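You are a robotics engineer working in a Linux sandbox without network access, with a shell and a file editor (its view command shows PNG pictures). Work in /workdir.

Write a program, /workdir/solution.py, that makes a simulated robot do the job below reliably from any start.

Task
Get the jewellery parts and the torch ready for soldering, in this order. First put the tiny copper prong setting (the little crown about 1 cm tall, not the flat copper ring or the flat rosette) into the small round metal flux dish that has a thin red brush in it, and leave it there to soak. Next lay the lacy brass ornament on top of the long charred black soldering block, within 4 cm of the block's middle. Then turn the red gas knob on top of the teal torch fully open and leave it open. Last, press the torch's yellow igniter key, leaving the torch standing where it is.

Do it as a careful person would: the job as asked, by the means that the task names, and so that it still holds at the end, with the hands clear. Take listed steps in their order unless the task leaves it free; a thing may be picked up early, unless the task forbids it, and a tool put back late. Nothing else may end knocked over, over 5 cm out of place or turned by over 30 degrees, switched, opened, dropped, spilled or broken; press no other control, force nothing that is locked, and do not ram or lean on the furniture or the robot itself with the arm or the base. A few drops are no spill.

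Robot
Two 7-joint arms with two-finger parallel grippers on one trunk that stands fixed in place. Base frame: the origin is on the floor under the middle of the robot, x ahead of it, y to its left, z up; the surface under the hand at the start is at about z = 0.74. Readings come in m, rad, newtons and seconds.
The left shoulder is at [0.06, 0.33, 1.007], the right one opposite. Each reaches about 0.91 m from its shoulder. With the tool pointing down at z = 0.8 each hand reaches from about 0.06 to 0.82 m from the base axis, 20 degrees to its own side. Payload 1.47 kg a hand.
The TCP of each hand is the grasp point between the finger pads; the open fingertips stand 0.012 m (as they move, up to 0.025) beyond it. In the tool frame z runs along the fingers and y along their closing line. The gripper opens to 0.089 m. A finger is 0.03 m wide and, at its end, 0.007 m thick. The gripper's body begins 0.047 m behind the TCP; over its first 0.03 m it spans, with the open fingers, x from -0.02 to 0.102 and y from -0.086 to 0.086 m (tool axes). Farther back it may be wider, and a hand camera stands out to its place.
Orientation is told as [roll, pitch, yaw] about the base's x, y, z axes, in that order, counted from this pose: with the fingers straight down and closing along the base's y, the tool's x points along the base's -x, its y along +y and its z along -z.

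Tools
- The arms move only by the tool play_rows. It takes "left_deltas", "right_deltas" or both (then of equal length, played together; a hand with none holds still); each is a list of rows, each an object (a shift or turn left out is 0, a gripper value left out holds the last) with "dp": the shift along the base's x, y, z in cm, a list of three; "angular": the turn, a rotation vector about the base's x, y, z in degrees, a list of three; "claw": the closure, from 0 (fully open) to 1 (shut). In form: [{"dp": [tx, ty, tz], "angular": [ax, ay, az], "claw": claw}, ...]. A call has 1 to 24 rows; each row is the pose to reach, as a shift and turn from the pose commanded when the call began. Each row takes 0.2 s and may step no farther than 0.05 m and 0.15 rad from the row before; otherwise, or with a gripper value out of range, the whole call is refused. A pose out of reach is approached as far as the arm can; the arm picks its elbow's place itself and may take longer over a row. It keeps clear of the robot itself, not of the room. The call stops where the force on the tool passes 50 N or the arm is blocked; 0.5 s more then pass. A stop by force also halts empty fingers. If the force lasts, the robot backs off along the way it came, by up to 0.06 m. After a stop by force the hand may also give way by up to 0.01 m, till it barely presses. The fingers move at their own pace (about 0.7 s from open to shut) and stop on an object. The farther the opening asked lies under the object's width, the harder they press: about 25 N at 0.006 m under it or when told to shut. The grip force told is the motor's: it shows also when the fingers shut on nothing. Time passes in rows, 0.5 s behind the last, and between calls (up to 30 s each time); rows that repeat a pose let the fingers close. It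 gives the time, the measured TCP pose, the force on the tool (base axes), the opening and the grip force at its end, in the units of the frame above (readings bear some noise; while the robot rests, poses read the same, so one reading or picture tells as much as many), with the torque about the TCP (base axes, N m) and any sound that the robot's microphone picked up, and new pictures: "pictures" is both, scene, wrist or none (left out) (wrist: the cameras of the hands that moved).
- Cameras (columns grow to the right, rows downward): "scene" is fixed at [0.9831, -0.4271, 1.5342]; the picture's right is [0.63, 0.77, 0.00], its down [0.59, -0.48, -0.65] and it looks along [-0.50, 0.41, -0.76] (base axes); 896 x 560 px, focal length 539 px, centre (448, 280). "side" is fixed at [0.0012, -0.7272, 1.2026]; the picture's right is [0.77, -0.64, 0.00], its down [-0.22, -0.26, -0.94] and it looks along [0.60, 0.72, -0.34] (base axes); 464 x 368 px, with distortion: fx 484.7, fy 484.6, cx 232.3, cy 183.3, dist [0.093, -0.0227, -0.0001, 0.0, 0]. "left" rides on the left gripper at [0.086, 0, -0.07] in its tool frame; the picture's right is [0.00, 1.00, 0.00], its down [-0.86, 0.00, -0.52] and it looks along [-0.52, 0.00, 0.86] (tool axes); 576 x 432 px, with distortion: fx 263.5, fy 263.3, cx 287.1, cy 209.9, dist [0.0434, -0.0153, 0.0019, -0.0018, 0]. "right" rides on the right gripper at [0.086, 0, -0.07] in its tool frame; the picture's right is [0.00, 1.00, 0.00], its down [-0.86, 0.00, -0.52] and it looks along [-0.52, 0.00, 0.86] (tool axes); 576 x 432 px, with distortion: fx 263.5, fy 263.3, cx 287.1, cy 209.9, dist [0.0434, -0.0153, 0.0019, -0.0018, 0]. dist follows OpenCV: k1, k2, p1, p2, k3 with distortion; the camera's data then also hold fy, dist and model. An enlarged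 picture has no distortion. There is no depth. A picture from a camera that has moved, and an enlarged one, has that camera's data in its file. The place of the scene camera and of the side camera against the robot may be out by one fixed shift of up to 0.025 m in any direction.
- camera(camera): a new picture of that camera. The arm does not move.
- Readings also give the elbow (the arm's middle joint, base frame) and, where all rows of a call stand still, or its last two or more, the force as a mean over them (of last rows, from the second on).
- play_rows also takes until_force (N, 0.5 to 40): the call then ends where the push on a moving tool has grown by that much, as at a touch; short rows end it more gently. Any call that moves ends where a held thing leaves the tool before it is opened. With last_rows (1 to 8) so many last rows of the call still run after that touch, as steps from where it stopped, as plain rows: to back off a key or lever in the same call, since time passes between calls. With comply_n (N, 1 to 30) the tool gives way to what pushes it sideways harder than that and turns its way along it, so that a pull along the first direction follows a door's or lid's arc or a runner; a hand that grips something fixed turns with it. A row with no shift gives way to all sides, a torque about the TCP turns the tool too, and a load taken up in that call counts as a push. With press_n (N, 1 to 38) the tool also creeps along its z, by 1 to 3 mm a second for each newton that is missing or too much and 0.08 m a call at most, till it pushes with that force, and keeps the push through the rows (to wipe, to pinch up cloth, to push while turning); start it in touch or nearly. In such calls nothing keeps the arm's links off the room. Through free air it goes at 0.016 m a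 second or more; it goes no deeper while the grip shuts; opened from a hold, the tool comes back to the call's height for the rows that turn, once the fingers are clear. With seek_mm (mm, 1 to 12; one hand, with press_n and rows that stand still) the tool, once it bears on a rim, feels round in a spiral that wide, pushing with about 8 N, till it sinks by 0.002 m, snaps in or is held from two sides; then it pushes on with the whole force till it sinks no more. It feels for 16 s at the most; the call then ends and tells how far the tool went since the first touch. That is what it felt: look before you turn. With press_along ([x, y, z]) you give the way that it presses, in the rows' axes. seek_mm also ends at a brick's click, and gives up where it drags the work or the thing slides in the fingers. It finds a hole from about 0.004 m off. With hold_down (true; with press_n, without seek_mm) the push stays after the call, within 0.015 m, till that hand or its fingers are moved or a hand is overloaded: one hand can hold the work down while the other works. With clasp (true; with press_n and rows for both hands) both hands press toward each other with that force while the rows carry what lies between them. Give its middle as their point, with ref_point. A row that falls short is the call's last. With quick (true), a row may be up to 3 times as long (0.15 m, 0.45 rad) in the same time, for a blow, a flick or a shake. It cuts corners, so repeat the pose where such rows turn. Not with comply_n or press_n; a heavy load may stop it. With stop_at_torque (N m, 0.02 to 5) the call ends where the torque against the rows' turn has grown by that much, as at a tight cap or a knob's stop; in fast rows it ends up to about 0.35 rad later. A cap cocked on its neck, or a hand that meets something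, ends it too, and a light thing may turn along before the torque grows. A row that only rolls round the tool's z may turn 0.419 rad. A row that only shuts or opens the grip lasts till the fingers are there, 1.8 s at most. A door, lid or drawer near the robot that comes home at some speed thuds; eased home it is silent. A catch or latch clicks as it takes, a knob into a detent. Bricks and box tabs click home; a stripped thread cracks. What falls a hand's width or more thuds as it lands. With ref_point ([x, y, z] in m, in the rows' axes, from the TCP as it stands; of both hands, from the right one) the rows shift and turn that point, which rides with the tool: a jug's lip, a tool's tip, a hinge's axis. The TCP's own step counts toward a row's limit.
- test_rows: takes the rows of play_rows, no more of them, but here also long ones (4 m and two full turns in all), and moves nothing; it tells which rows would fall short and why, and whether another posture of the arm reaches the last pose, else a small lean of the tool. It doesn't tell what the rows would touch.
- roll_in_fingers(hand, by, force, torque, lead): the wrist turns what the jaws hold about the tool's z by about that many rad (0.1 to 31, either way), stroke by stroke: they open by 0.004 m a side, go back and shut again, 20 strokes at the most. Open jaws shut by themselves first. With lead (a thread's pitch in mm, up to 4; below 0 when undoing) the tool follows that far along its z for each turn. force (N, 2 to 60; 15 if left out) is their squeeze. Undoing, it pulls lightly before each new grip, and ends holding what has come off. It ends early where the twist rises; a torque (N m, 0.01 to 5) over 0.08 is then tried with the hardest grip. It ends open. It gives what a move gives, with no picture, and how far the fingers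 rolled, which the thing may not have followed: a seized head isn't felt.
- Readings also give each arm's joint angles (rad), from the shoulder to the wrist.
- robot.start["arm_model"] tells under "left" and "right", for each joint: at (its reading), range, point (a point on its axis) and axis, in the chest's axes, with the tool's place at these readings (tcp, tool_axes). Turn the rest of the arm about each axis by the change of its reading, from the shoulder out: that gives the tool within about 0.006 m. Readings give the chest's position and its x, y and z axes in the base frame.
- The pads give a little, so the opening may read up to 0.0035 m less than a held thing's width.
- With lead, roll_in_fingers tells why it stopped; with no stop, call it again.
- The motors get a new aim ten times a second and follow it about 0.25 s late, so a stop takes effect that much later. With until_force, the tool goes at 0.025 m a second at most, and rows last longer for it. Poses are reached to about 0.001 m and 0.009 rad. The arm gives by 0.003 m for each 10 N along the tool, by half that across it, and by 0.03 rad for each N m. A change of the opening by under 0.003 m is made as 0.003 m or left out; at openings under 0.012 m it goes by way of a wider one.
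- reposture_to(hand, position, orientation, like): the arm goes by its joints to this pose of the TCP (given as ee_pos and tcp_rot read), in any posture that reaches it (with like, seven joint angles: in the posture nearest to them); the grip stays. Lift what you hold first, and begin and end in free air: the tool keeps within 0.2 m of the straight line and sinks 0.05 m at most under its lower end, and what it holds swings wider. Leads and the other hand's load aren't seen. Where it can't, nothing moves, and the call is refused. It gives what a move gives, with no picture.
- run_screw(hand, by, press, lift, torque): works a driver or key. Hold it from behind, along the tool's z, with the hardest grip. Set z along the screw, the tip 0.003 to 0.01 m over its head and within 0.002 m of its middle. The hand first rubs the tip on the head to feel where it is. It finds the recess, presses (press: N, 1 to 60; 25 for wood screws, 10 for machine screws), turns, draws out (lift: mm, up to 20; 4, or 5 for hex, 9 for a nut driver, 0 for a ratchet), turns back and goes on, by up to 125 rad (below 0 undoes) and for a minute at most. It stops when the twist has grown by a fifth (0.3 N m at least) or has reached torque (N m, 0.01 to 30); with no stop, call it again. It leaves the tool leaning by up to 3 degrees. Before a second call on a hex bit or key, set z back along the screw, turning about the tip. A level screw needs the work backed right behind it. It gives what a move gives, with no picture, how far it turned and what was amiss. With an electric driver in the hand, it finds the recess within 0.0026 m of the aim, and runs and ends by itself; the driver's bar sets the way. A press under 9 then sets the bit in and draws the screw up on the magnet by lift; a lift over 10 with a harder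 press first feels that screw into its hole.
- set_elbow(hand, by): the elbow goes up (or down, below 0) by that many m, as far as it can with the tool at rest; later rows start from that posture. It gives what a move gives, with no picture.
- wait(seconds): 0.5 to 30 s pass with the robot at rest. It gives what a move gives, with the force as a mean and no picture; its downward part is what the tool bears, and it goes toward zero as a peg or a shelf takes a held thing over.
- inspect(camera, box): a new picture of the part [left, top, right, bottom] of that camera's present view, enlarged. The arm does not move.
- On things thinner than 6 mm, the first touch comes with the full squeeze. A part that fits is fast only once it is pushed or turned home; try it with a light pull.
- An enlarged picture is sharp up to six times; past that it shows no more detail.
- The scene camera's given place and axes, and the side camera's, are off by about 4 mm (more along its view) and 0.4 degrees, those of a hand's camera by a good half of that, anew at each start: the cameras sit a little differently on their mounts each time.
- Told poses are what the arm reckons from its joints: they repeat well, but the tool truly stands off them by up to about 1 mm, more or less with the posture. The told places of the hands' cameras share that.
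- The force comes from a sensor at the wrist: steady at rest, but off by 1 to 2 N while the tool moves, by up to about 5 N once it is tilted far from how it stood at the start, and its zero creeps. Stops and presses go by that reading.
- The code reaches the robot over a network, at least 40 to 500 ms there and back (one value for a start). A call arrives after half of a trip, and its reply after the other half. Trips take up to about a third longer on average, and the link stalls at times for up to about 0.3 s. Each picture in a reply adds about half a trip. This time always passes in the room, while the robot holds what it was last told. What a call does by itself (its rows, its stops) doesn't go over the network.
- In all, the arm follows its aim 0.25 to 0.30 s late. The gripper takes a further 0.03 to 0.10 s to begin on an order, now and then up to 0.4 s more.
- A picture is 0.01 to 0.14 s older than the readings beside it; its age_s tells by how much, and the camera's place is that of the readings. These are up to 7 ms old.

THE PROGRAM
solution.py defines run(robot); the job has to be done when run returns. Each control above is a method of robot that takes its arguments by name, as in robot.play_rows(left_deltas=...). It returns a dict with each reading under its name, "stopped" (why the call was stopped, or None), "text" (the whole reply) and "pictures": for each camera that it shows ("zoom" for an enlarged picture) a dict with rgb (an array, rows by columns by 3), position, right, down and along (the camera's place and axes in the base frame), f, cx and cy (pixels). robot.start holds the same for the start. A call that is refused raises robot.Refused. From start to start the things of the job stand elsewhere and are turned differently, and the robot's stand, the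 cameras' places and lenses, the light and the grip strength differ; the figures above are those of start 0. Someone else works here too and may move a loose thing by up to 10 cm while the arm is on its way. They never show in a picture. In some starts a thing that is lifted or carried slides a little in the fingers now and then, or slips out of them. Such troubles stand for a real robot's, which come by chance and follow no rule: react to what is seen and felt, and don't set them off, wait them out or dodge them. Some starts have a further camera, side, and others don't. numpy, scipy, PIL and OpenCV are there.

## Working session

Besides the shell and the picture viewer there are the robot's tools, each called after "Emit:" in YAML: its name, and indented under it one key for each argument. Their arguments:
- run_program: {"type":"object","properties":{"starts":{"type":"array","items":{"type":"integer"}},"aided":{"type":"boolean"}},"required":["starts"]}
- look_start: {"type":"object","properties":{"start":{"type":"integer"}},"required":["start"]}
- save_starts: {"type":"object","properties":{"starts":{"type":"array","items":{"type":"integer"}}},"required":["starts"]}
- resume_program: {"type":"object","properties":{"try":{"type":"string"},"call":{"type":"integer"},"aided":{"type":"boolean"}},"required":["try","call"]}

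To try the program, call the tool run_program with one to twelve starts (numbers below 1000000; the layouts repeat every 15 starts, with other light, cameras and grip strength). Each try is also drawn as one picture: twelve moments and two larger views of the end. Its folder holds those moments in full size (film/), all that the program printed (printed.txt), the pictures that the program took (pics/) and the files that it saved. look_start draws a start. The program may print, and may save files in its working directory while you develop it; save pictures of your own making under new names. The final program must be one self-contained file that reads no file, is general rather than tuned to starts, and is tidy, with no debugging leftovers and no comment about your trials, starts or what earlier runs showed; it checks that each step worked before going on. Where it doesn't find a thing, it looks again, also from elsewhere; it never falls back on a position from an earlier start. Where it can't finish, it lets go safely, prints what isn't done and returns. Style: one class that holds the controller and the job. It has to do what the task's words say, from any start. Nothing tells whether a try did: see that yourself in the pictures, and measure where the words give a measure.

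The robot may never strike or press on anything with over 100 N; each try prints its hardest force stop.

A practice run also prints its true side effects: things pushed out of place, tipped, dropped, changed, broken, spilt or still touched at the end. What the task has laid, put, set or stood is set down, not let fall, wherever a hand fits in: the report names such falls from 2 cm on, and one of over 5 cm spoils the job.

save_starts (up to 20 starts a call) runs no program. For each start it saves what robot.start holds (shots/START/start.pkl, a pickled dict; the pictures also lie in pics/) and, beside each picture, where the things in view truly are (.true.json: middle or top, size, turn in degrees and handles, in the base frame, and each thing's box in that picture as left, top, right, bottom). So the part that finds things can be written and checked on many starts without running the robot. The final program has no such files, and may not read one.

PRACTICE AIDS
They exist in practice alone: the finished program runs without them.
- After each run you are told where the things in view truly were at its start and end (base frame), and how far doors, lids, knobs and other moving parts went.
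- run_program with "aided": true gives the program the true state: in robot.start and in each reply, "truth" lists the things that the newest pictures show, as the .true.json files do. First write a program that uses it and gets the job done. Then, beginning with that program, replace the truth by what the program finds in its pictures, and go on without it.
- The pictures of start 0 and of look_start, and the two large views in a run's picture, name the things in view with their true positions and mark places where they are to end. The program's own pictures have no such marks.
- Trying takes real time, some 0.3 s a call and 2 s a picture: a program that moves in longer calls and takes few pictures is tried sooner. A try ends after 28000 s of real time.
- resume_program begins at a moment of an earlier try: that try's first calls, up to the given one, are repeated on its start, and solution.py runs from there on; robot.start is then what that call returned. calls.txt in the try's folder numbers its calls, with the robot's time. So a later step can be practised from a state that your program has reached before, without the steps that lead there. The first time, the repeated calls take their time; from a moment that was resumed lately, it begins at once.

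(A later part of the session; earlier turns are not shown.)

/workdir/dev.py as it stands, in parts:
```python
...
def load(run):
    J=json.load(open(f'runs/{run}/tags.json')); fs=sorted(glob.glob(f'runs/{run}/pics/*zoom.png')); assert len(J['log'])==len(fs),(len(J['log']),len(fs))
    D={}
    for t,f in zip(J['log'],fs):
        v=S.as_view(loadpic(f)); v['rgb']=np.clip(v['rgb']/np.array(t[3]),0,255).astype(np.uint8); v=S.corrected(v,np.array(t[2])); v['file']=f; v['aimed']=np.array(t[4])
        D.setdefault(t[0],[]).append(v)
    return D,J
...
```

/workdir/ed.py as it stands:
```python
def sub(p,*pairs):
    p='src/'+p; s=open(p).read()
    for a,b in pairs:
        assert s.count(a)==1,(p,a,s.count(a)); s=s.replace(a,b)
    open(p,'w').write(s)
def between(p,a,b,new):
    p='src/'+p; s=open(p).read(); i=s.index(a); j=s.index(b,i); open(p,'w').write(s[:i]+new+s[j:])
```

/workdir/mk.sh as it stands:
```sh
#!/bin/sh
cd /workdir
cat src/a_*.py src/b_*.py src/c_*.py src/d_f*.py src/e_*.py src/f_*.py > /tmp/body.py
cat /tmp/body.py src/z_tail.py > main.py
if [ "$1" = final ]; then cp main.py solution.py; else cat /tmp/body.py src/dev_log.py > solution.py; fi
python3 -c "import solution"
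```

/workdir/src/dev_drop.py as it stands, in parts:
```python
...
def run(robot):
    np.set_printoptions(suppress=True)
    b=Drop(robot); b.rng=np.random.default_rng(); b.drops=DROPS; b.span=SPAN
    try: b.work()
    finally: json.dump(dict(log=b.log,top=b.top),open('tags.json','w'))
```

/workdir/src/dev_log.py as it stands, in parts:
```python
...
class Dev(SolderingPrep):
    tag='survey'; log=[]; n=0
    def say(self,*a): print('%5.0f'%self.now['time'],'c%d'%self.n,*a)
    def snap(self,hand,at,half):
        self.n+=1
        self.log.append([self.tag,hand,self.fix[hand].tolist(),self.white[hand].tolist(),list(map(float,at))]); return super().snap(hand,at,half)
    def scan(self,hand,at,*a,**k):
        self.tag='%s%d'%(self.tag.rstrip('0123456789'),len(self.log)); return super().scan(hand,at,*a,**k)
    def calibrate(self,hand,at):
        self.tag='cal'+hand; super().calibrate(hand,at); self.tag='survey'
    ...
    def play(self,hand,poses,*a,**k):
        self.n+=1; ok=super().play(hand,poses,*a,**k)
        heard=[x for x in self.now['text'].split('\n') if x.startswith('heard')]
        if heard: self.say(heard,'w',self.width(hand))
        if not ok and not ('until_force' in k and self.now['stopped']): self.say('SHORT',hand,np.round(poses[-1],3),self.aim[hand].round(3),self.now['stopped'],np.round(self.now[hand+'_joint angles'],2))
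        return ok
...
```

Emit:
run_program:
  starts: [45,46,47,48,49,50]

```text
start 45: the program ran to its end; ended at 508 s after 390 calls; force stops 0; side effects: none; picture: runs/016_start45/film.png
truly, at the start (base frame, m): copper prong setting middle [0.363, -0.105, 0.744], turned -175.0 degrees; flux dish middle [0.389, 0.064, 0.755], turned -90.0 degrees; brass filigree ornament middle [0.753, -0.26, 0.749], turned -98.0 degrees; charred soldering block middle [0.486, 0.218, 0.761], turned -90.0 degrees; torch gas knob middle [0.62, 0.04, 0.901], turned to 0.0 degrees (shut 0.0, open 120.0); torch igniter key middle [0.593, 0.04, 0.871], slid to -0.0 (shut 0.0, open 0.005); flux brush middle [0.387, 0.086, 0.768], turned -91.0 degrees; chain nose pliers middle [0.412, -0.116, 0.745], turned -90.0 degrees; bent copper strip middle [0.447, -0.149, 0.74], turned -90.0 degrees; chain nose pliers handle middle [0.384, -0.117, 0.745], turned to 0.0 degrees (shut 0.0, open 35.0); brass square middle [0.466, -0.194, 0.74], turned -90.0 degrees; bright copper wire middle [0.462, -0.214, 0.742], turned -90.0 degrees; clay crucible middle [0.505, -0.232, 0.754], turned -98.0 degrees; bright copper wire middle [0.491, -0.189, 0.741], turned -90.0 degrees; round wooden block middle [0.453, 0.025, 0.781], turned -90.0 degrees; thick copper wire middle [0.472, -0.219, 0.741], turned -90.0 degrees
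truly, at the end (base frame, m): copper prong setting middle [0.38, 0.056, 0.759], turned -90.0 degrees; flux dish middle [0.388, 0.063, 0.755], turned -90.0 degrees; brass filigree ornament middle [0.755, -0.257, 0.749], turned -96.0 degrees; charred soldering block middle [0.486, 0.218, 0.761], turned -90.0 degrees; torch gas knob middle [0.62, 0.04, 0.901], turned to 0.0 degrees (shut 0.0, open 120.0); torch igniter key middle [0.593, 0.04, 0.871], slid to -0.0 (shut 0.0, open 0.005); phone middle [0.483, -0.481, 0.794], turned -132.0 degrees; small plastic disc middle [0.41, -0.409, 0.742], turned -90.0 degrees; phone stand middle [0.46, -0.458, 0.77], turned -132.0 degrees; brass shanked ball burr middle [0.429, -0.337, 0.742], turned -90.0 degrees; rusty chasing punch middle [0.444, -0.292, 0.746], turned -90.0 degrees
truly, parts that move: torch gas knob turns from 0 (shut) to 120 (open) degrees: 0 at the start, 0 to 0 on the way, 0 at the end; torch igniter key slides from 0 (shut) to 5 (open) mm: -0 at the start, -0 to -0 on the way, -0 at the end; chain nose pliers handle turns from 0 (shut) to 35 (open) degrees: 0 at the start, 0 to 0 on the way, -0 at the end; soldering tweezers leaf turns from 0 (shut) to 2 (open) degrees: -0 at the start, -0 to -0 on the way, -0 at the end; blue lined tool drawer slides from 0 (shut) to 330 (open) mm: 0 at the start, 0 to 0 on the way, 0 at the end
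3.06 -1.31 -1.54  1.55 -1.52  1.72 -1.  ]
  466 c354 SHORT right [ 0.464  0.228  1.054  0.    -8.   ] [  0.51    0.073   0.864 -41.23  -15.   ] None [ 3.06 -1.31 -1.54  1.55 -1.52  1.72 -1.  ]
  468 c356 SHORT right [0.485 0.273 1.075 0.    0.   ] [  0.51    0.073   0.864 -41.23  -15.   ] None [ 3.06 -1.31 -1.54  1.55 -1.52  1.72 -1.  ]
  469 c358 SHORT right [0.5   0.32  1.075 0.    0.   ] [  0.51    0.073   0.864 -41.23  -15.   ] None [ 3.06 -1.31 -1.54  1.55 -1.52  1.72 -1.  ]
  470 c360 SHORT right [0.439 0.273 1.075 0.    0.   ] [  0.51    0.074   0.866 -41.23  -15.   ] None [ 3.06 -1.31 -1.54  1.55 -1.52  1.72 -1.  ]
  472 c362 SHORT right [0.5   0.225 1.075 0.    0.   ] [  0.511   0.074   0.866 -41.23  -15.   ] None [ 3.06 -1.31 -1.54  1.55 -1.52  1.72 -1.  ]
  473 c364 SHORT right [ 0.45   0.27   1.054  0.    -8.   ] [  0.511   0.074   0.866 -41.23  -15.   ] None [ 3.06 -1.31 -1.54  1.55 -1.52  1.72 -1.  ]
  474 c366 SHORT right [ 0.465  0.315  1.054  0.    -8.   ] [  0.511   0.074   0.866 -41.23  -15.   ] None [ 3.06 -1.31 -1.54  1.55 -1.52  1.72 -1.  ]
  476 c368 SHORT right [ 0.407  0.27   1.054  0.    -8.   ] [  0.511   0.074   0.866 -41.23  -15.   ] None [ 3.06 -1.31 -1.54  1.55 -1.52  1.72 -1.  ]
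  477 c370 SHORT right [ 0.465  0.225  1.054  0.    -8.   ] [  0.511   0.074   0.866 -41.23  -15.   ] None [ 3.06 -1.31 -1.54  1.55 -1.52  1.72 -1.  ]
  477 c371 L block r 0.56 [0.4798 0.2698 0.7734] -80 pics 137-149
  478 c372 SHORT right [  0.477   0.275   0.85  -22.5   -15.   ] [  0.511   0.074   0.866 -41.23  -15.   ] None [ 3.06 -1.31 -1.54  1.55 -1.52  1.72 -1.  ]
  480 c373 SHORT right [ 0.45   0.271  1.054  0.    -8.   ] [  0.511   0.074   0.866 -41.23  -15.   ] None [ 3.06 -1.31 -1.54  1.55 -1.52  1.72 -1.  ]
  481 c375 SHORT right [ 0.465  0.316  1.054  0.    -8.   ] [  0.511   0.074   0.866 -41.23  -15.   ] None [ 3.06 -1.31 -1.54  1.55 -1.52  1.72 -1.  ]
  482 c377 SHORT right [ 0.407  0.271  1.054  0.    -8.   ] [  0.511   0.074   0.866 -41.23  -15.   ] None [ 3.06 -1.31 -1.54  1.55 -1.52  1.72 -1.  ]
  483 c379 SHORT right [ 0.465  0.226  1.054  0.    -8.   ] [  0.511   0.074   0.866 -41.23  -15.   ] None [ 3.06 -1.31 -1.54  1.55 -1.52  1.72 -1.  ]
  483 c380 L block r 0.57 [0.4799 0.2692 0.7733] -80
Stopped because the ornament could not be set down on the block. Not done: lay the ornament on the soldering block; open the gas knob; press the igniter key
  496 c383 lower [  0.756  -0.253   0.772 -57.083 -15.   ] over 0.0002 touch F 0.0

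start 46: the program ran to its end; ended at 333 s after 230 calls; force stops 0; side effects: none; picture: runs/016_start46/film.png
truly, at the start (base frame, m): copper prong setting middle [0.449, -0.012, 0.744], turned -108.0 degrees; flux dish middle [0.289, 0.064, 0.755], turned -90.0 degrees; brass filigree ornament middle [0.653, -0.26, 0.749], turned -98.0 degrees; charred soldering block middle [0.386, 0.218, 0.761], turned -90.0 degrees; torch gas knob middle [0.52, 0.04, 0.901], turned to 0.0 degrees (shut 0.0, open 120.0); torch igniter key middle [0.493, 0.04, 0.871], slid to -0.0 (shut 0.0, open 0.005); butane torch middle [0.535, 0.04, 0.818], turned -90.0 degrees; broken black tile middle [0.437, 0.248, 0.744], turned -90.0 degrees; sooted clay tile middle [0.339, 0.224, 0.744], turned -90.0 degrees; flux brush middle [0.287, 0.086, 0.768], turned -91.0 degrees; lid middle [0.712, -0.057, 1.053], turned -90.0 degrees; round wooden block middle [0.353, 0.025, 0.781], turned -90.0 degrees; chain nose pliers middle [0.312, -0.116, 0.745], turned -90.0 degrees; bent copper strip middle [0.347, -0.149, 0.74], turned -90.0 degrees; clay crucible middle [0.405, -0.232, 0.754], turned -98.0 degrees; bright copper wire middle [0.391, -0.189, 0.741], turned -90.0 degrees
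truly, at the end (base frame, m): copper prong setting middle [0.285, 0.054, 0.759], turned 159.0 degrees; flux dish middle [0.289, 0.062, 0.755], turned -91.0 degrees; brass filigree ornament middle [0.389, 0.222, 0.782], turned -80.0 degrees; charred soldering block middle [0.386, 0.218, 0.761], turned -90.0 degrees; torch gas knob middle [0.521, 0.039, 0.901], turned to 120.0 degrees (shut 0.0, open 120.0); torch igniter key middle [0.495, 0.038, 0.871], slid to -0.0 (shut 0.0, open 0.005); phone middle [0.383, -0.481, 0.794], turned -132.0 degrees; phone stand middle [0.36, -0.458, 0.77], turned -132.0 degrees; small plastic disc middle [0.31, -0.409, 0.742], turned -90.0 degrees; brass shanked ball burr middle [0.329, -0.337, 0.742], turned -90.0 degrees; balled tissue middle [0.429, -0.4, 0.749]; red wire coil middle [0.41, -0.341, 0.759], turned -90.0 degrees; brass sheet middle [0.398, -0.344, 0.74], turned -90.0 degrees; rusty chasing punch middle [0.344, -0.292, 0.746], turned -90.0 degrees; brass sheet middle [0.431, -0.332, 0.74], turned -90.0 degrees; clay crucible middle [0.405, -0.232, 0.754], turned -98.0 degrees
truly, parts that move: torch gas knob turns from 0 (shut) to 120 (open) degrees: 0 at the start, 0 to 120 on the way, 120 at the end; torch igniter key slides from 0 (shut) to 5 (open) mm: -0 at the start, -0 to 5 on the way, -0 at the end; chain nose pliers handle turns from 0 (shut) to 35 (open) degrees: 0 at the start, 0 to 0 on the way, 0 at the end; soldering tweezers leaf turns from 0 (shut) to 2 (open) degrees: -0 at the start, -0 to -0 on the way, -0 at the end; blue lined tool drawer slides from 0 (shut) to 330 (open) mm: 0 at the start, 0 to 0 on the way, 0 at the end
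  105 c68 L setting r 0.68 [ 0.4492 -0.0105  0.7402] 72
  113 c76 L dish r 0.98 [0.2905 0.0655 0.7362] 0
  113 c76 plan r 485 [-108.    0.] w0.011
  127 c86 L setting l 0.73 [ 0.4493 -0.012   0.7362] 72
  135 c94 L dish l 0.99 [0.2895 0.064  0.7362] 0
  135 c94 plan l 160 [162.   0.] w0.011
  154 c102 lower [  0.444  -0.01    0.764 162.      0.   ] over 0.0011 touch F 1.2
  156 c104 grip 0.003 -> 0.0112
  168 c109 lower [ 0.288  0.061  0.782 70.     0.   ] over 0.0025 touch F 0.9
  178 c120 L setting l 0.80 [0.2847 0.0539 0.7542] 70
  184 c128 L dish l 0.99 [0.2885 0.062  0.7362] 0
  198 c138 L ornament r 0.96 [ 0.655  -0.251   0.7362] -102
  211 c148 L block l 0.82 [0.3868 0.2234 0.7713] 100
  211 c148 plan r 634 [-49. -15.] w0.049
  226 c156 lower [  0.655  -0.251   0.772 -49.214 -15.   ] over 0.0001  F 0.3
  227 c157 grip 0.003 -> 0.0493
  241 c162 lower [  0.386   0.229   0.808 -30.    -15.   ] over -0.0011 touch F 0.5
  258 c175 L ornament l 0.99 [0.3869 0.2293 0.7702] -82
  265 c183 L block l 0.82 [0.3872 0.2228 0.7718] 100
  271 c191 L torch l 0.85 [0.5195 0.0395 0.7402] 179 open=2
  280 c197 lower [0.52  0.039 0.924 0.    0.   ] over -0.0004  F 0.8
  281 c198 grip 0.016 -> 0.0218
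  298 c209 L torch l 0.95 [0.519  0.0385 0.7382] -177 open=121
  312 c215 ['heard: click'] w 0.0476
  325 c226 L torch l 0.88 [0.521  0.039  0.7402] -177 open=121

start 47: the program ran to its end; ended at 440 s after 315 calls; force stops 0; side effects: torch was pushed out of place; picture: runs/016_start47/film.png
truly, at the start (base frame, m): copper prong setting middle [0.574, -0.05, 0.744], turned -144.0 degrees; flux dish middle [0.39, 0.064, 0.755], turned -90.0 degrees; brass filigree ornament middle [0.753, -0.26, 0.749], turned -98.0 degrees; charred soldering block middle [0.486, 0.218, 0.761], turned -90.0 degrees; torch gas knob middle [0.62, 0.04, 0.901], turned to 0.0 degrees (shut 0.0, open 120.0); torch igniter key middle [0.593, 0.04, 0.871], slid to -0.0 (shut 0.0, open 0.005); flux brush middle [0.387, 0.086, 0.768], turned -91.0 degrees; sooted clay tile middle [0.439, 0.224, 0.744], turned -90.0 degrees; round wooden block middle [0.453, 0.025, 0.781], turned -90.0 degrees; broken black tile middle [0.537, 0.248, 0.744], turned -90.0 degrees; butane torch middle [0.635, 0.04, 0.818], turned -90.0 degrees; chain nose pliers handle middle [0.384, -0.117, 0.745], turned to 0.0 degrees (shut 0.0, open 35.0); chain nose pliers middle [0.412, -0.116, 0.745], turned -90.0 degrees; bent copper strip middle [0.446, -0.149, 0.74], turned -90.0 degrees; copper halo ring middle [0.385, -0.028, 0.741], turned -90.0 degrees; steel binding wire middle [0.441, -0.06, 0.74], turned -90.0 degrees
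truly, at the end (base frame, m): copper prong setting middle [0.383, 0.059, 0.759], turned -122.0 degrees; flux dish middle [0.389, 0.062, 0.755], turned -90.0 degrees; brass filigree ornament middle [0.486, 0.224, 0.782], turned -74.0 degrees; charred soldering block middle [0.486, 0.218, 0.761], turned -90.0 degrees; torch gas knob middle [0.629, 0.032, 0.901], turned to 120.0 degrees (shut 0.0, open 120.0); torch igniter key middle [0.614, 0.01, 0.871], slid to -0.0 (shut 0.0, open 0.005); phone middle [0.483, -0.481, 0.794], turned -132.0 degrees; small plastic disc middle [0.41, -0.409, 0.742], turned -90.0 degrees; phone stand middle [0.46, -0.458, 0.77], turned -132.0 degrees; brass shanked ball burr middle [0.429, -0.337, 0.742], turned -90.0 degrees; rusty chasing punch middle [0.444, -0.292, 0.746], turned -90.0 degrees; red wire coil middle [0.51, -0.341, 0.759], turned -90.0 degrees; brass sheet middle [0.498, -0.344, 0.74], turned -90.0 degrees; balled tissue middle [0.529, -0.4, 0.749]
truly, parts that move: torch gas knob turns from 0 (shut) to 120 (open) degrees: 0 at the start, 0 to 120 on the way, 120 at the end; torch igniter key slides from 0 (shut) to 5 (open) mm: -0 at the start, -0 to -0 on the way, -0 at the end; chain nose pliers handle turns from 0 (shut) to 35 (open) degrees: 0 at the start, 0 to 0 on the way, 0 at the end; soldering tweezers leaf turns from 0 (shut) to 2 (open) degrees: -0 at the start, -0 to -0 on the way, -0 at the end; blue lined tool drawer slides from 0 (shut) to 330 (open) mm: 0 at the start, 0 to 0 on the way, 0 at the end
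65 c113 L dish r 0.98 [0.3905 0.063  0.7307] 0
  165 c113 plan r 425 [-54.   0.] w0.011
  177 c119 lower [  0.533  -0.008   0.76  -54.      0.   ] over 0.0044 touch F 0.4
  180 c121 grip 0.003 -> 0.0111
  189 c126 lower [  0.387   0.057   0.782 -30.      0.   ] over 0.0040 touch F 0.0
  206 c139 L setting l 0.75 [0.385  0.0585 0.7527] 58
  212 c147 L dish l 0.98 [0.391  0.0615 0.7367] 0
  228 c157 L ornament r 0.95 [ 0.7555 -0.2535  0.7307] -102
  243 c167 L block l 0.75 [0.4879 0.2224 0.7726] 100
  243 c167 plan r 854 [-50. -15.] w0.049
  261 c175 lower [  0.756  -0.254   0.767 -49.697 -15.   ] over 0.0024 touch F 0.8
  264 c177 grip 0.003 -> 0.0491
  278 c182 lower [  0.487   0.228   0.814 -30.    -15.   ] over -0.0079 touch F 0.9
  297 c195 L ornament l 0.98 [0.486  0.231  0.7707] -77
  305 c203 L block l 0.65 [0.4885 0.2248 0.7709] 99
  311 c211 L torch l 0.84 [0.6215 0.04   0.7387] 180 open=1
  320 c217 lower [0.622 0.04  0.922 0.    0.   ] over 0.0000  F 0.0
  321 c218 grip 0.016 -> 0.0216
  329 c221 SHORT left [  0.622   0.039   0.973 124.421   0.   ] [  0.621   0.04    0.966 124.421   0.   ] None [ 0.86  0.65 -0.59  1.22  0.34  1.36 -0.68]
  338 c229 L torch l 0.91 [0.624  0.0375 0.7407] -154 open=100
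  347 c235 lower [0.624 0.037 0.924 0.    0.   ] over 0.0000  F 0.1
  348 c236 grip 0.016 -> 0.0216
  353 c239 SHORT left [ 0.625  0.036  0.974 25.084  0.   ] [ 0.624  0.037  0.967 25.084  0.   ] None [ 0.65  0.61 -0.25  1.22  0.14  1.33 -2.3 ]
  359 c247 L torch l 0.91 [0.625  0.0355 0.7407] -149 open=118
  367 c253 lower [0.625 0.035 0.924 0.    0.   ] over -0.0001  F 0.1
  369 c254 grip 0.016 -> 0.0216
  373 c257 SHORT left [0.625 0.035 0.974 6.99  0.   ] [0.625 0.036 0.968 6.99  0.   ] None [ 0.6   0.61 -0.18  1.21  0.1   1.33 -2.6 ]
  378 c265 L torch l 0.88 [0.626  0.0345 0.7407] -143 open=118
  387 c271 lower [0.626 0.034 0.924 0.    0.   ] over -0.0001  F 0.1
  388 c272 grip 0.016 -> 0.0216
  398 c283 L torch l 0.90 [0.6275 0.0335 0.7407] -136 open=118
  406 c289 lower [0.628 0.033 0.924 0.    0.   ] over -0.0001  F 0.0
  408 c290 grip 0.016 -> 0.0216
  413 c293 SHORT left [0.628 0.033 0.974 6.83  0.   ] [0.627 0.034 0.968 6.83  0.   ] None [ 0.56  0.61 -0.13  1.19  0.07  1.34 -2.58]
  418 c301 L torch l 0.91 [0.628  0.0325 0.7407] -129 open=118
  427 c307 lower [0.628 0.032 0.924 0.    0.   ] over -0.0001  F 0.3
  429 c308 grip 0.016 -> 0.0216
Stopped because the gas knob did not open fully. Not done: open the gas knob; press the igniter key

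start 48: the program ran to its end; ended at 320 s after 212 calls; force stops 0; side effects: none; picture: runs/016_start48/film.png
truly, at the start (base frame, m): copper prong setting middle [0.461, 0.012, 0.744], turned -76.0 degrees; flux dish middle [0.34, 0.064, 0.755], turned -90.0 degrees; brass filigree ornament middle [0.703, -0.26, 0.749], turned -98.0 degrees; charred soldering block middle [0.436, 0.218, 0.761], turned -90.0 degrees; torch gas knob middle [0.57, 0.04, 0.901], turned to 0.0 degrees (shut 0.0, open 120.0); torch igniter key middle [0.543, 0.04, 0.871], slid to -0.0 (shut 0.0, open 0.005); clay crucible middle [0.455, -0.232, 0.754], turned -98.0 degrees; bent copper strip middle [0.396, -0.149, 0.74], turned -90.0 degrees; bright copper wire middle [0.441, -0.189, 0.741], turned -90.0 degrees; chain nose pliers middle [0.362, -0.116, 0.745], turned -90.0 degrees; brass square middle [0.416, -0.194, 0.74], turned -90.0 degrees; dapping punch middle [0.534, -0.169, 0.75], turned -90.0 degrees; bright copper wire middle [0.412, -0.214, 0.742], turned -90.0 degrees; round wooden block middle [0.403, 0.025, 0.781], turned -90.0 degrees; pumice stone middle [0.51, -0.214, 0.748], turned -70.0 degrees; thick copper wire middle [0.422, -0.219, 0.741], turned -90.0 degrees
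truly, at the end (base frame, m): copper prong setting middle [0.335, 0.055, 0.759], turned -29.0 degrees; flux dish middle [0.339, 0.062, 0.755], turned -90.0 degrees; brass filigree ornament middle [0.441, 0.222, 0.782], turned -72.0 degrees; charred soldering block middle [0.436, 0.218, 0.761], turned -90.0 degrees; torch gas knob middle [0.573, 0.038, 0.901], turned to 120.0 degrees (shut 0.0, open 120.0); torch igniter key middle [0.546, 0.037, 0.871], slid to -0.0 (shut 0.0, open 0.005); phone middle [0.433, -0.481, 0.794], turned -132.0 degrees; small plastic disc middle [0.36, -0.409, 0.742], turned -90.0 degrees; phone stand middle [0.41, -0.458, 0.77], turned -132.0 degrees; brass shanked ball burr middle [0.379, -0.337, 0.742], turned -90.0 degrees; rusty chasing punch middle [0.394, -0.292, 0.746], turned -90.0 degrees; balled tissue middle [0.479, -0.4, 0.749]; red wire coil middle [0.46, -0.341, 0.759], turned -90.0 degrees; brass sheet middle [0.448, -0.344, 0.74], turned -90.0 degrees; brass sheet middle [0.481, -0.332, 0.74], turned -90.0 degrees; sooted clay tile middle [0.389, 0.224, 0.744], turned -90.0 degrees
truly, parts that move: torch gas knob turns from 0 (shut) to 120 (open) degrees: 0 at the start, 0 to 120 on the way, 120 at the end; torch igniter key slides from 0 (shut) to 5 (open) mm: -0 at the start, -0 to 5 on the way, -0 at the end; soldering tweezers leaf turns from 0 (shut) to 2 (open) degrees: -0 at the start, -0 to -0 on the way, -0 at the end; blue lined tool drawer slides from 0 (shut) to 330 (open) mm: 0 at the start, 0 to 0 on the way, 0 at the end; chain nose pliers handle turns from 0 (shut) to 35 (open) degrees: 0 at the start, 0 to 0 on the way, 0 at the end
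  116 c70 L setting l 0.78 [0.4614 0.0127 0.7407] 14
  124 c78 L dish l 0.99 [0.3405 0.0645 0.7367] 0
  124 c78 plan l 329 [14.  0.] w0.011
  135 c84 lower [ 0.467  0.014  0.768 14.     0.   ] over -0.0032 touch F 0.2
  137 c86 grip 0.003 -> 0.0112
  147 c91 lower [ 0.338  0.062  0.782 60.     0.   ] over 0.0023 touch F 0.8
  157 c102 L setting l 0.82 [0.3351 0.0553 0.7547] 62
  163 c110 L dish l 0.99 [0.3395 0.062  0.7367] 0
  180 c120 L ornament r 0.96 [ 0.704  -0.252   0.7347] -101
  194 c130 L block l 0.83 [0.4399 0.2214 0.772 ] 100
  194 c130 plan r 995 [-56. -15.] w0.049
  211 c138 lower [  0.706  -0.255   0.771 -56.24  -15.   ] over -0.0000  F 0.0
  213 c139 grip 0.003 -> 0.0486
  227 c144 lower [  0.442   0.225   0.809 -37.5   -15.   ] over -0.0031 touch F 0.5
  244 c157 L ornament l 0.98 [0.4392 0.2312 0.7707] -76
  252 c165 L block l 0.79 [0.4389 0.2197 0.7702] 100
  258 c173 L torch l 0.94 [0.571  0.041  0.7387] 179 open=2
  266 c179 lower [0.571 0.041 0.922 0.    0.   ] over 0.0001  F -0.5
  268 c180 grip 0.016 -> 0.0218
  284 c191 L torch l 0.95 [0.5715 0.0395 0.7407] -177 open=121
  299 c197 ['heard: click'] w 0.0477
  312 c208 L torch l 0.89 [0.574  0.039  0.7407] -179 open=122

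start 49: the program ran to its end; ended at 361 s after 213 calls; force stops 0; side effects: none; picture: runs/016_start49/film.png
truly, at the start (base frame, m): copper prong setting middle [0.404, 0.005, 0.744], turned -123.0 degrees; flux dish middle [0.389, 0.064, 0.755], turned -90.0 degrees; brass filigree ornament middle [0.753, -0.26, 0.749], turned -98.0 degrees; charred soldering block middle [0.486, 0.218, 0.761], turned -90.0 degrees; torch gas knob middle [0.62, 0.04, 0.901], turned to 0.0 degrees (shut 0.0, open 120.0); torch igniter key middle [0.593, 0.04, 0.871], slid to -0.0 (shut 0.0, open 0.005); flux brush middle [0.387, 0.086, 0.768], turned -91.0 degrees; round wooden block middle [0.453, 0.025, 0.781], turned -90.0 degrees; chain nose pliers handle middle [0.384, -0.117, 0.745], turned to 0.0 degrees (shut 0.0, open 35.0); chain nose pliers middle [0.412, -0.116, 0.745], turned -90.0 degrees; sooted clay tile middle [0.439, 0.224, 0.744], turned -90.0 degrees; bent copper strip middle [0.447, -0.149, 0.74], turned -90.0 degrees; copper halo ring middle [0.385, -0.028, 0.741], turned -90.0 degrees; bright copper wire middle [0.462, -0.214, 0.742], turned -90.0 degrees; brass square middle [0.466, -0.194, 0.74], turned -90.0 degrees; steel binding wire middle [0.441, -0.06, 0.74], turned -90.0 degrees
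truly, at the end (base frame, m): copper prong setting middle [0.382, 0.058, 0.759], turned -20.0 degrees; flux dish middle [0.39, 0.061, 0.755], turned -90.0 degrees; brass filigree ornament middle [0.491, 0.217, 0.782], turned -76.0 degrees; charred soldering block middle [0.486, 0.218, 0.761], turned -90.0 degrees; torch gas knob middle [0.623, 0.04, 0.901], turned to 120.0 degrees (shut 0.0, open 120.0); torch igniter key middle [0.597, 0.038, 0.871], slid to -0.0 (shut 0.0, open 0.005); phone middle [0.483, -0.481, 0.794], turned -132.0 degrees; small plastic disc middle [0.41, -0.409, 0.742], turned -90.0 degrees; phone stand middle [0.46, -0.458, 0.77], turned -132.0 degrees; brass shanked ball burr middle [0.429, -0.337, 0.742], turned -90.0 degrees; rusty chasing punch middle [0.444, -0.292, 0.746], turned -90.0 degrees; red wire coil middle [0.51, -0.341, 0.759], turned -90.0 degrees
truly, parts that move: torch gas knob turns from 0 (shut) to 120 (open) degrees: 0 at the start, 0 to 120 on the way, 120 at the end; torch igniter key slides from 0 (shut) to 5 (open) mm: -0 at the start, -0 to 5 on the way, -0 at the end; chain nose pliers handle turns from 0 (shut) to 35 (open) degrees: 0 at the start, 0 to 0 on the way, 0 at the end; soldering tweezers leaf turns from 0 (shut) to 2 (open) degrees: -0 at the start, -0 to -0 on the way, -0 at the end; blue lined tool drawer slides from 0 (shut) to 330 (open) mm: 0 at the start, 0 to 0 on the way, 0 at the end
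  125 c70 L setting l 0.77 [0.4042 0.0045 0.7397] 56
  133 c78 L dish l 0.98 [0.3905 0.064  0.7357] 0
  133 c78 plan l 452 [56.  0.] w0.011
  146 c84 lower [ 0.399 -0.003  0.767 56.     0.   ] over -0.0000 touch F 0.4
  149 c86 grip 0.003 -> 0.0112
  160 c91 lower [  0.39    0.057   0.784 160.      0.   ] over 0.0033 touch F -0.2
  176 c103 L setting l 0.73 [0.382  0.0579 0.7537] 70
  184 c111 L dish l 0.98 [0.3915 0.0605 0.7357] 0
  200 c121 L ornament r 0.94 [ 0.756  -0.2515  0.7357] -102
  218 c131 L block l 0.81 [0.489  0.218  0.7716] -81
  218 c131 plan r 585 [-57. -15.] w0.049
  238 c139 lower [  0.756  -0.252   0.772 -56.659 -15.   ] over -0.0001  F -0.1
  240 c140 grip 0.003 -> 0.0489
  254 c145 lower [  0.488   0.224   0.808 -37.5   -15.   ] over -0.0022 touch F 0.5
  275 c158 L ornament l 0.99 [0.4893 0.2246 0.7697] -79
  284 c166 L block l 0.78 [0.4895 0.2191 0.7718] -81
  293 c174 L torch l 0.85 [0.6195 0.04   0.7417] 179 open=1
  303 c180 lower [0.62  0.04  0.925 0.    0.   ] over -0.0002  F 0.2
  304 c181 grip 0.016 -> 0.0216
  313 c184 SHORT left [  0.621   0.04    0.975 124.417   0.   ] [  0.619   0.041   0.968 124.417   0.   ] None [ 0.89  0.65 -0.63  1.24  0.38  1.36 -0.69]
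  322 c192 L torch l 0.93 [0.621  0.0395 0.7397] -176 open=121
  338 c198 ['heard: click'] w 0.0476
  352 c209 L torch l 0.87 [0.623  0.0395 0.7417] -177 open=121

start 50: the program ran to its end; ended at 254 s after 188 calls; force stops 0; side effects: none; picture: runs/016_start50/film.png
truly, at the start (base frame, m): copper prong setting middle [0.488, -0.084, 0.744], turned 51.0 degrees; flux dish middle [0.34, 0.064, 0.755], turned -90.0 degrees; brass filigree ornament middle [0.703, -0.26, 0.749], turned -98.0 degrees; charred soldering block middle [0.436, 0.218, 0.761], turned -90.0 degrees; torch gas knob middle [0.57, 0.04, 0.901], turned to 0.0 degrees (shut 0.0, open 120.0); torch igniter key middle [0.543, 0.04, 0.871], slid to -0.0 (shut 0.0, open 0.005); flux brush middle [0.337, 0.086, 0.768], turned -91.0 degrees; round wooden block middle [0.403, 0.025, 0.781], turned -90.0 degrees; butane torch middle [0.585, 0.04, 0.818], turned -90.0 degrees; sooted clay tile middle [0.389, 0.224, 0.744], turned -90.0 degrees; chain nose pliers middle [0.362, -0.116, 0.745], turned -90.0 degrees; chain nose pliers handle middle [0.334, -0.117, 0.745], turned to 0.0 degrees (shut 0.0, open 35.0); bent copper strip middle [0.396, -0.149, 0.74], turned -90.0 degrees; copper halo ring middle [0.335, -0.028, 0.741], turned -90.0 degrees; steel binding wire middle [0.391, -0.06, 0.74], turned -90.0 degrees; broken black tile middle [0.487, 0.248, 0.744], turned -90.0 degrees
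truly, at the end (base frame, m): copper prong setting middle [0.335, 0.06, 0.759], turned 59.0 degrees; flux dish middle [0.338, 0.064, 0.755], turned -90.0 degrees; brass filigree ornament middle [0.704, -0.258, 0.749], turned -97.0 degrees; charred soldering block middle [0.436, 0.218, 0.761], turned -90.0 degrees; torch gas knob middle [0.57, 0.04, 0.901], turned to 0.0 degrees (shut 0.0, open 120.0); torch igniter key middle [0.543, 0.04, 0.871], slid to -0.0 (shut 0.0, open 0.005); phone middle [0.433, -0.481, 0.794], turned -132.0 degrees; small plastic disc middle [0.36, -0.409, 0.742], turned -90.0 degrees; phone stand middle [0.41, -0.458, 0.77], turned -132.0 degrees; brass shanked ball burr middle [0.379, -0.337, 0.742], turned -90.0 degrees; rusty chasing punch middle [0.394, -0.292, 0.746], turned -90.0 degrees; balled tissue middle [0.479, -0.4, 0.749]; fine copper wire middle [0.399, -0.292, 0.74], turned -90.0 degrees; red wire coil middle [0.46, -0.341, 0.759], turned -90.0 degrees; fine copper wire middle [0.401, -0.289, 0.74], turned -90.0 degrees; brass sheet middle [0.448, -0.344, 0.74], turned -90.0 degrees
truly, parts that move: torch gas knob turns from 0 (shut) to 120 (open) degrees: 0 at the start, 0 to 0 on the way, 0 at the end; torch igniter key slides from 0 (shut) to 5 (open) mm: -0 at the start, -0 to -0 on the way, -0 at the end; chain nose pliers handle turns from 0 (shut) to 35 (open) degrees: 0 at the start, 0 to 0 on the way, 0 at the end; soldering tweezers leaf turns from 0 (shut) to 2 (open) degrees: -0 at the start, -0 to -0 on the way, -0 at the end; blue lined tool drawer slides from 0 (shut) to 330 (open) mm: 0 at the start, 0 to 0 on the way, 0 at the end
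ht [ 0.42   0.22   1.053  0.    -5.246] [  0.462   0.087   0.852 -33.893 -15.   ] None [ 3.06 -1.28 -1.57  1.68 -1.5   1.68 -0.97]
  220 c154 SHORT right [ 0.434  0.265  1.053  0.    -5.246] [  0.463   0.088   0.852 -33.893 -15.   ] None [ 3.06 -1.25 -1.6   1.68 -1.47  1.65 -0.97]
  221 c156 SHORT right [ 0.377  0.22   1.053  0.    -5.246] [  0.462   0.089   0.852 -33.893 -15.   ] None [ 3.06 -1.27 -1.58  1.68 -1.48  1.66 -0.98]
  222 c158 SHORT right [ 0.434  0.175  1.053  0.    -5.246] [  0.462   0.089   0.852 -33.893 -15.   ] None [ 3.06 -1.27 -1.58  1.68 -1.48  1.66 -0.98]
  222 c159 L block r 0.57 [0.4346 0.2213 0.7711] 98
  223 c160 SHORT right [  0.435   0.227   0.852 -37.5   -15.   ] [  0.462   0.089   0.852 -33.893 -15.   ] None [ 3.06 -1.27 -1.58  1.68 -1.48  1.66 -0.98]
  224 c161 SHORT right [ 0.418  0.222  1.053  0.    -5.319] [  0.462   0.089   0.852 -33.893 -15.   ] None [ 3.06 -1.25 -1.6   1.68 -1.47  1.64 -0.98]
  225 c163 SHORT right [ 0.432  0.267  1.053  0.    -5.319] [  0.462   0.089   0.852 -33.893 -15.   ] None [ 3.06 -1.25 -1.6   1.68 -1.47  1.64 -0.98]
  226 c165 SHORT right [ 0.375  0.222  1.053  0.    -5.319] [  0.462   0.089   0.852 -33.893 -15.   ] None [ 3.06 -1.25 -1.6   1.68 -1.47  1.64 -0.98]
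  227 c167 SHORT right [ 0.432  0.177  1.053  0.    -5.319] [  0.462   0.089   0.852 -33.893 -15.   ] None [ 3.06 -1.25 -1.6   1.68 -1.47  1.64 -0.98]
  227 c168 L block r 0.56 [0.4361 0.2248 0.7711] 99
  228 c169 SHORT right [  0.435   0.231   0.852 -30.    -15.   ] [  0.462   0.089   0.852 -33.893 -15.   ] None [ 3.06 -1.25 -1.6   1.68 -1.47  1.64 -0.98]
  229 c170 SHORT right [ 0.418  0.225  1.053  0.    -5.623] [  0.462   0.089   0.852 -33.893 -15.   ] None [ 3.06 -1.25 -1.6   1.68 -1.47  1.64 -0.98]
  230 c172 SHORT right [ 0.432  0.27   1.053  0.    -5.623] [  0.462   0.089   0.852 -33.893 -15.   ] None [ 3.06 -1.25 -1.6   1.68 -1.47  1.64 -0.98]
  231 c174 SHORT right [ 0.375  0.225  1.053  0.    -5.623] [  0.462   0.09    0.853 -33.893 -15.   ] None [ 3.06 -1.25 -1.6   1.68 -1.46  1.64 -0.98]
  232 c176 SHORT right [ 0.432  0.18   1.053  0.    -5.623] [  0.462   0.09    0.853 -33.893 -15.   ] None [ 3.06 -1.25 -1.6   1.68 -1.46  1.64 -0.98]
  232 c177 L block r 0.58 [0.4361 0.2245 0.7711] 99
Stopped because the ornament could not be set down on the block. Not done: lay the ornament on the soldering block; open the gas knob; press the igniter key
  244 c181 lower [  0.706  -0.253   0.773 -48.91  -15.   ] over 0.0004 touch F 0.1
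```

```bash
cd /workdir; grep -v SHORT runs/016_start50/printed.txt | head -20; grep -m3 SHORT runs/016_start50/printed.txt;  grep -v SHORT runs/016_start45/printed.txt | head -22 | cut -c1-100; grep -m2 SHORT runs/016_start45/printed.txt; sed -n 128,134p runs/016_start50/calls.txt | cut -c1-200; python3 - <<'EOF'
import pickle,numpy as np
s=pickle.load(open('shots/0/start.pkl','rb')); m=s['arm_model']['right']
for j in m['joints'] if 'joints' in m else m: print(j if not isinstance(j,str) else (j,m[j]))
EOF
```

```text
  106 c68 L setting r 0.79 [ 0.4895 -0.085   0.7387] 52
  114 c76 L dish r 0.98 [0.3415 0.064  0.7367] 0
  114 c76 plan r 426 [-128.    0.] w0.011
  128 c82 lower [   0.491   -0.083    0.766 -128.       0.   ] over -0.0005 touch F 0.1
  130 c84 grip 0.003 -> 0.0112
  140 c89 lower [   0.337    0.062    0.783 -120.       0.   ] over 0.0019 touch F 0.2
  156 c102 L setting l 0.80 [0.3339 0.0597 0.7527] 58
  162 c110 L dish l 0.99 [0.3375 0.064  0.7367] 0
  176 c120 L ornament r 0.95 [ 0.7055 -0.253   0.7367] -101
  189 c130 L block l 0.82 [0.4377 0.2187 0.771 ] 99
  189 c130 plan r 666 [-49. -15.] w0.049
  204 c138 lower [  0.706  -0.253   0.773 -48.91  -15.   ] over -0.0003  F -0.1
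  206 c139 grip 0.003 -> 0.0491
  217 c150 L block r 0.75 [0.4363 0.219  0.7711] -81
  222 c159 L block r 0.57 [0.4346 0.2213 0.7711] 98
  227 c168 L block r 0.56 [0.4361 0.2248 0.7711] 99
  232 c177 L block r 0.58 [0.4361 0.2245 0.7711] 99
Stopped because the ornament could not be set down on the block. Not done: lay the ornament on the soldering block; open the gas knob; press the igniter key
  244 c181 lower [  0.706  -0.253   0.773 -48.91  -15.   ] over 0.0004 touch F 0.1
  213 c142 SHORT right [  0.437   0.225   0.847 -30.    -15.   ] [  0.462   0.084   0.855 -33.893 -15.   ] None [ 3.06 -1.23 -1.61  1.68 -1.45  1.65 -0.96]
  214 c143 SHORT right [ 0.421  0.219  1.053  0.    -5.29 ] [  0.462   0.085   0.855 -33.893 -15.   ] None [ 3.06 -1.26 -1.58  1.68 -1.48  1.68 -0.96]
  215 c145 SHORT right [ 0.436  0.264  1.053  0.    -5.29 ] [  0.462   0.085   0.855 -33.893 -15.   ] None [ 3.06 -1.24 -1.6   1.68 -1.46  1.66 -0.96]
  114 c68 L setting r 0.77 [ 0.3638 -0.106   0.7402] 6
  123 c76 L dish r 0.99 [0.391  0.063  0.7362] 0
  123 c76 plan r 508 [-84.   0.] w0.011
  136 c83 lower [  0.363  -0.097   0.768 -84.      0.   ] over 0.0072 touch F 1.6
  150 c95 L setting r 0.79 [ 0.3638 -0.106   0.7402] 4
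  158 c103 L dish r 0.99 [0.391  0.0635 0.7362] 0
  158 c103 plan r 473 [4. 0.] w0.011
  170 c110 lower [ 0.358 -0.106  0.768  4.     0.   ] over 0.0075 touch F 0.6
  182 c122 L setting r 0.79 [ 0.3641 -0.106   0.7382] 4
  190 c130 L dish r 0.99 [0.3905 0.0635 0.7382] 0
  190 c130 plan r 795 [-86.  20.] w0.011
  204 c137 lower [  0.364  -0.106   0.769 -86.     20.   ] over 0.0090 touch F 0.9
  215 c146 L setting r 0.77 [ 0.3636 -0.106   0.7402] 6
  223 c154 L dish r 0.98 [0.3905 0.063  0.7382] 0
  223 c154 plan r 567 [  6. -15.] w0.011
  234 c160 lower [  0.36   -0.106   0.771   6.    -15.   ] over 0.0037 touch F 1.4
  246 c172 L setting r 0.77 [ 0.3636 -0.106   0.7402] 4
  255 c180 L dish r 0.98 [0.391  0.0635 0.7362] 0
  255 c180 plan r 626 [-86. -15.] w0.011
  267 c186 lower [  0.364  -0.109   0.771 -86.    -15.   ] over 0.0043 touch F 1.0
  280 c198 L setting r 0.78 [ 0.3636 -0.106   0.7402] 6
  288 c206 L dish r 0.98 [0.3905 0.0635 0.7362] 0
  429 c297 SHORT right [  0.486   0.225   0.849 -37.5   -15.   ] [  0.509   0.065   0.868 -41.23  -15.   ] None [ 3.06 -1.32 -1.53  1.55 -1.53  1.78 -0.96]
  430 c298 SHORT right [ 0.459  0.221  1.054  0.    -7.679] [  0.508   0.066   0.868 -41.23  -15.   ] None [ 3.06 -1.3  -1.55  1.55 -1.51  1.75 -0.97]
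128 187.9 s inspect
129 189.1 s play_rows
130 189.2 s inspect
131 190.8 s play_rows
132 193.6 s play_rows
133 197.8 s play_rows
134 197.8 s inspect
('at', [1.01351, -0.39444, -0.34331, 1.96175, -0.12968, 1.55456, -2.44329])
('range', [[-3.05433, 3.05433], [-2.02458, 2.05949], [-3.05433, 3.05433], [-0.05236, 3.15905], [-3.05433, 3.05433], [-1.65806, 3.10669], [-3.05433, 3.05433]])
('point', [[0.06, -0.33, 0.0], [0.06, -0.33, 0.0], [0.0004, -0.4256, 0.2705], [0.0396, -0.3962, 0.2895], [0.3096, -0.1832, 0.3605], [0.3096, -0.1832, 0.3605], [0.3678, -0.1345, 0.2634]])
('axis', [[0.0, 0.0, 1.0], [-0.8487, 0.5289, 0.0], [-0.2033, -0.3262, 0.9232], [-0.6348, 0.7618, 0.1294], [0.7667, 0.6418, -0.0171], [-0.6419, 0.7668, 0.0], [-0.0007, -0.0006, -1.0]])
('slides', [False, False, False, False, False, False, False])
('tcp', [0.3677, -0.1346, 0.1136])
('tool_axes', [[-1.0, 0.0013, 0.0007], [0.0013, 1.0, -0.0006], [-0.0007, -0.0006, -1.0]])
```

```bash
cd /workdir; python3 - <<'EOF'
from ed import *
sub('dev_log.py',("        heard=[","        self.jl.append([self.n,hand,self.aim[hand].round(3).tolist(),list(self.now[hand+'_joint angles']),list(self.now[hand+'_elbow'])])\n        heard=["),
("log=[]; n=0","log=[]; n=0; jl=[]; shorts=0"),("dict(log=b.log,top=b.top)","dict(log=b.log,top=b.top,jl=b.jl)"),
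("if not ok and not ('until_force' in k and self.now['stopped']): self.say(","if not ok and not ('until_force' in k and self.now['stopped']) and self.shorts<5: self.shorts+=1; self.say("))
sub('dev_drop.py',("dict(log=b.log,top=b.top)","dict(log=b.log,top=b.top,jl=b.jl)"))
EOF
./mk.sh
```

```text
(no output)
```

Emit:
run_program:
  starts: [50]

```text
start 50: the program ran to its end; ended at 262 s after 188 calls; force stops 0; side effects: tube bead was pushed out of place; picture: runs/017_start50/film.png
truly, at the start (base frame, m): copper prong setting middle [0.488, -0.084, 0.744], turned 51.0 degrees; flux dish middle [0.34, 0.064, 0.755], turned -90.0 degrees; brass filigree ornament middle [0.703, -0.26, 0.749], turned -98.0 degrees; charred soldering block middle [0.436, 0.218, 0.761], turned -90.0 degrees; torch gas knob middle [0.57, 0.04, 0.901], turned to 0.0 degrees (shut 0.0, open 120.0); torch igniter key middle [0.543, 0.04, 0.871], slid to -0.0 (shut 0.0, open 0.005); flux brush middle [0.337, 0.086, 0.768], turned -91.0 degrees; round wooden block middle [0.403, 0.025, 0.781], turned -90.0 degrees; butane torch middle [0.585, 0.04, 0.818], turned -90.0 degrees; sooted clay tile middle [0.389, 0.224, 0.744], turned -90.0 degrees; chain nose pliers middle [0.362, -0.116, 0.745], turned -90.0 degrees; chain nose pliers handle middle [0.334, -0.117, 0.745], turned to 0.0 degrees (shut 0.0, open 35.0); bent copper strip middle [0.396, -0.149, 0.74], turned -90.0 degrees; copper halo ring middle [0.335, -0.028, 0.741], turned -90.0 degrees; steel binding wire middle [0.391, -0.06, 0.74], turned -90.0 degrees; broken black tile middle [0.487, 0.248, 0.744], turned -90.0 degrees
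truly, at the end (base frame, m): copper prong setting middle [0.337, 0.064, 0.759], turned -29.0 degrees; flux dish middle [0.339, 0.065, 0.755], turned -91.0 degrees; brass filigree ornament middle [0.705, -0.258, 0.749], turned -98.0 degrees; charred soldering block middle [0.436, 0.218, 0.761], turned -90.0 degrees; torch gas knob middle [0.57, 0.04, 0.901], turned to 0.0 degrees (shut 0.0, open 120.0); torch igniter key middle [0.543, 0.04, 0.871], slid to -0.0 (shut 0.0, open 0.005); phone middle [0.433, -0.481, 0.794], turned -132.0 degrees; small plastic disc middle [0.36, -0.409, 0.742], turned -90.0 degrees; phone stand middle [0.41, -0.458, 0.77], turned -132.0 degrees; brass shanked ball burr middle [0.379, -0.337, 0.742], turned -90.0 degrees; rusty chasing punch middle [0.394, -0.292, 0.746], turned -90.0 degrees; balled tissue middle [0.479, -0.4, 0.749]; fine copper wire middle [0.399, -0.292, 0.74], turned -90.0 degrees; red wire coil middle [0.46, -0.341, 0.759], turned -90.0 degrees; fine copper wire middle [0.401, -0.289, 0.74], turned -90.0 degrees; brass sheet middle [0.448, -0.344, 0.74], turned -90.0 degrees
truly, parts that move: torch gas knob turns from 0 (shut) to 120 (open) degrees: 0 at the start, 0 to 0 on the way, 0 at the end; torch igniter key slides from 0 (shut) to 5 (open) mm: -0 at the start, -0 to -0 on the way, -0 at the end; chain nose pliers handle turns from 0 (shut) to 35 (open) degrees: 0 at the start, 0 to 0 on the way, 0 at the end; soldering tweezers leaf turns from 0 (shut) to 2 (open) degrees: -0 at the start, -0 to -0 on the way, -0 at the end; blue lined tool drawer slides from 0 (shut) to 330 (open) mm: 0 at the start, 0 to 0 on the way, 0 at the end
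  106 c68 L setting r 0.77 [ 0.49   -0.0847  0.7392] 52
  114 c76 L dish r 0.98 [0.3415 0.064  0.7372] 0
  114 c76 plan r 151 [-38.   0.] w0.011
  125 c82 lower [  0.49   -0.085   0.767 -38.      0.   ] over -0.0003 touch F 0.0
  127 c84 grip 0.003 -> 0.0112
  137 c89 lower [   0.337    0.063    0.783 -120.       0.   ] over 0.0030 touch F -0.1
  155 c102 L setting l 0.79 [0.3365 0.0639 0.7512] 62
  161 c110 L dish l 0.99 [0.339  0.0645 0.7352] 0
  177 c120 L ornament r 0.95 [ 0.7065 -0.253   0.7372] -103
  192 c130 L block l 0.82 [0.4383 0.2172 0.7703] -81
  192 c130 plan r 788 [-58. -15.] w0.049
  209 c138 lower [  0.707  -0.253   0.773 -57.525 -15.   ] over 0.0003  F -0.2
  211 c139 grip 0.003 -> 0.0491
  218 c142 SHORT right [  0.438   0.223   0.847 -37.5   -15.   ] [  0.463   0.076   0.853 -42.212 -15.   ] None [ 3.06 -1.23 -1.61  1.67 -1.43  1.68 -0.84]
  219 c143 SHORT right [ 0.422  0.218  1.052  0.    -5.221] [  0.464   0.076   0.853 -42.212 -15.   ] None [ 3.06 -1.23 -1.61  1.67 -1.43  1.67 -0.84]
  220 c145 SHORT right [ 0.437  0.263  1.052  0.    -5.221] [  0.463   0.077   0.854 -42.212 -15.   ] None [ 3.06 -1.26 -1.58  1.67 -1.45  1.7  -0.85]
  221 c147 SHORT right [ 0.379  0.218  1.052  0.    -5.221] [  0.459   0.082   0.853 -42.212 -15.   ] None [ 3.06 -1.28 -1.56  1.68 -1.48  1.7  -0.87]
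  222 c149 SHORT right [ 0.437  0.173  1.052  0.    -5.221] [  0.459   0.082   0.853 -42.212 -15.   ] None [ 3.06 -1.28 -1.56  1.68 -1.48  1.7  -0.87]
  222 c150 L block r 0.78 [0.4389 0.2178 0.7705] 99
  228 c159 L block r 0.78 [0.4388 0.2182 0.7706] -81
  233 c168 L block r 0.70 [0.4366 0.2217 0.7706] 98
  238 c177 L block r 0.60 [0.4341 0.2479 0.7706] -81
Stopped because the ornament could not be set down on the block. Not done: lay the ornament on the soldering block; open the gas knob; press the igniter key
  251 c181 lower [  0.707  -0.253   0.774 -57.525 -15.   ] over 0.0002 touch F 0.2
```

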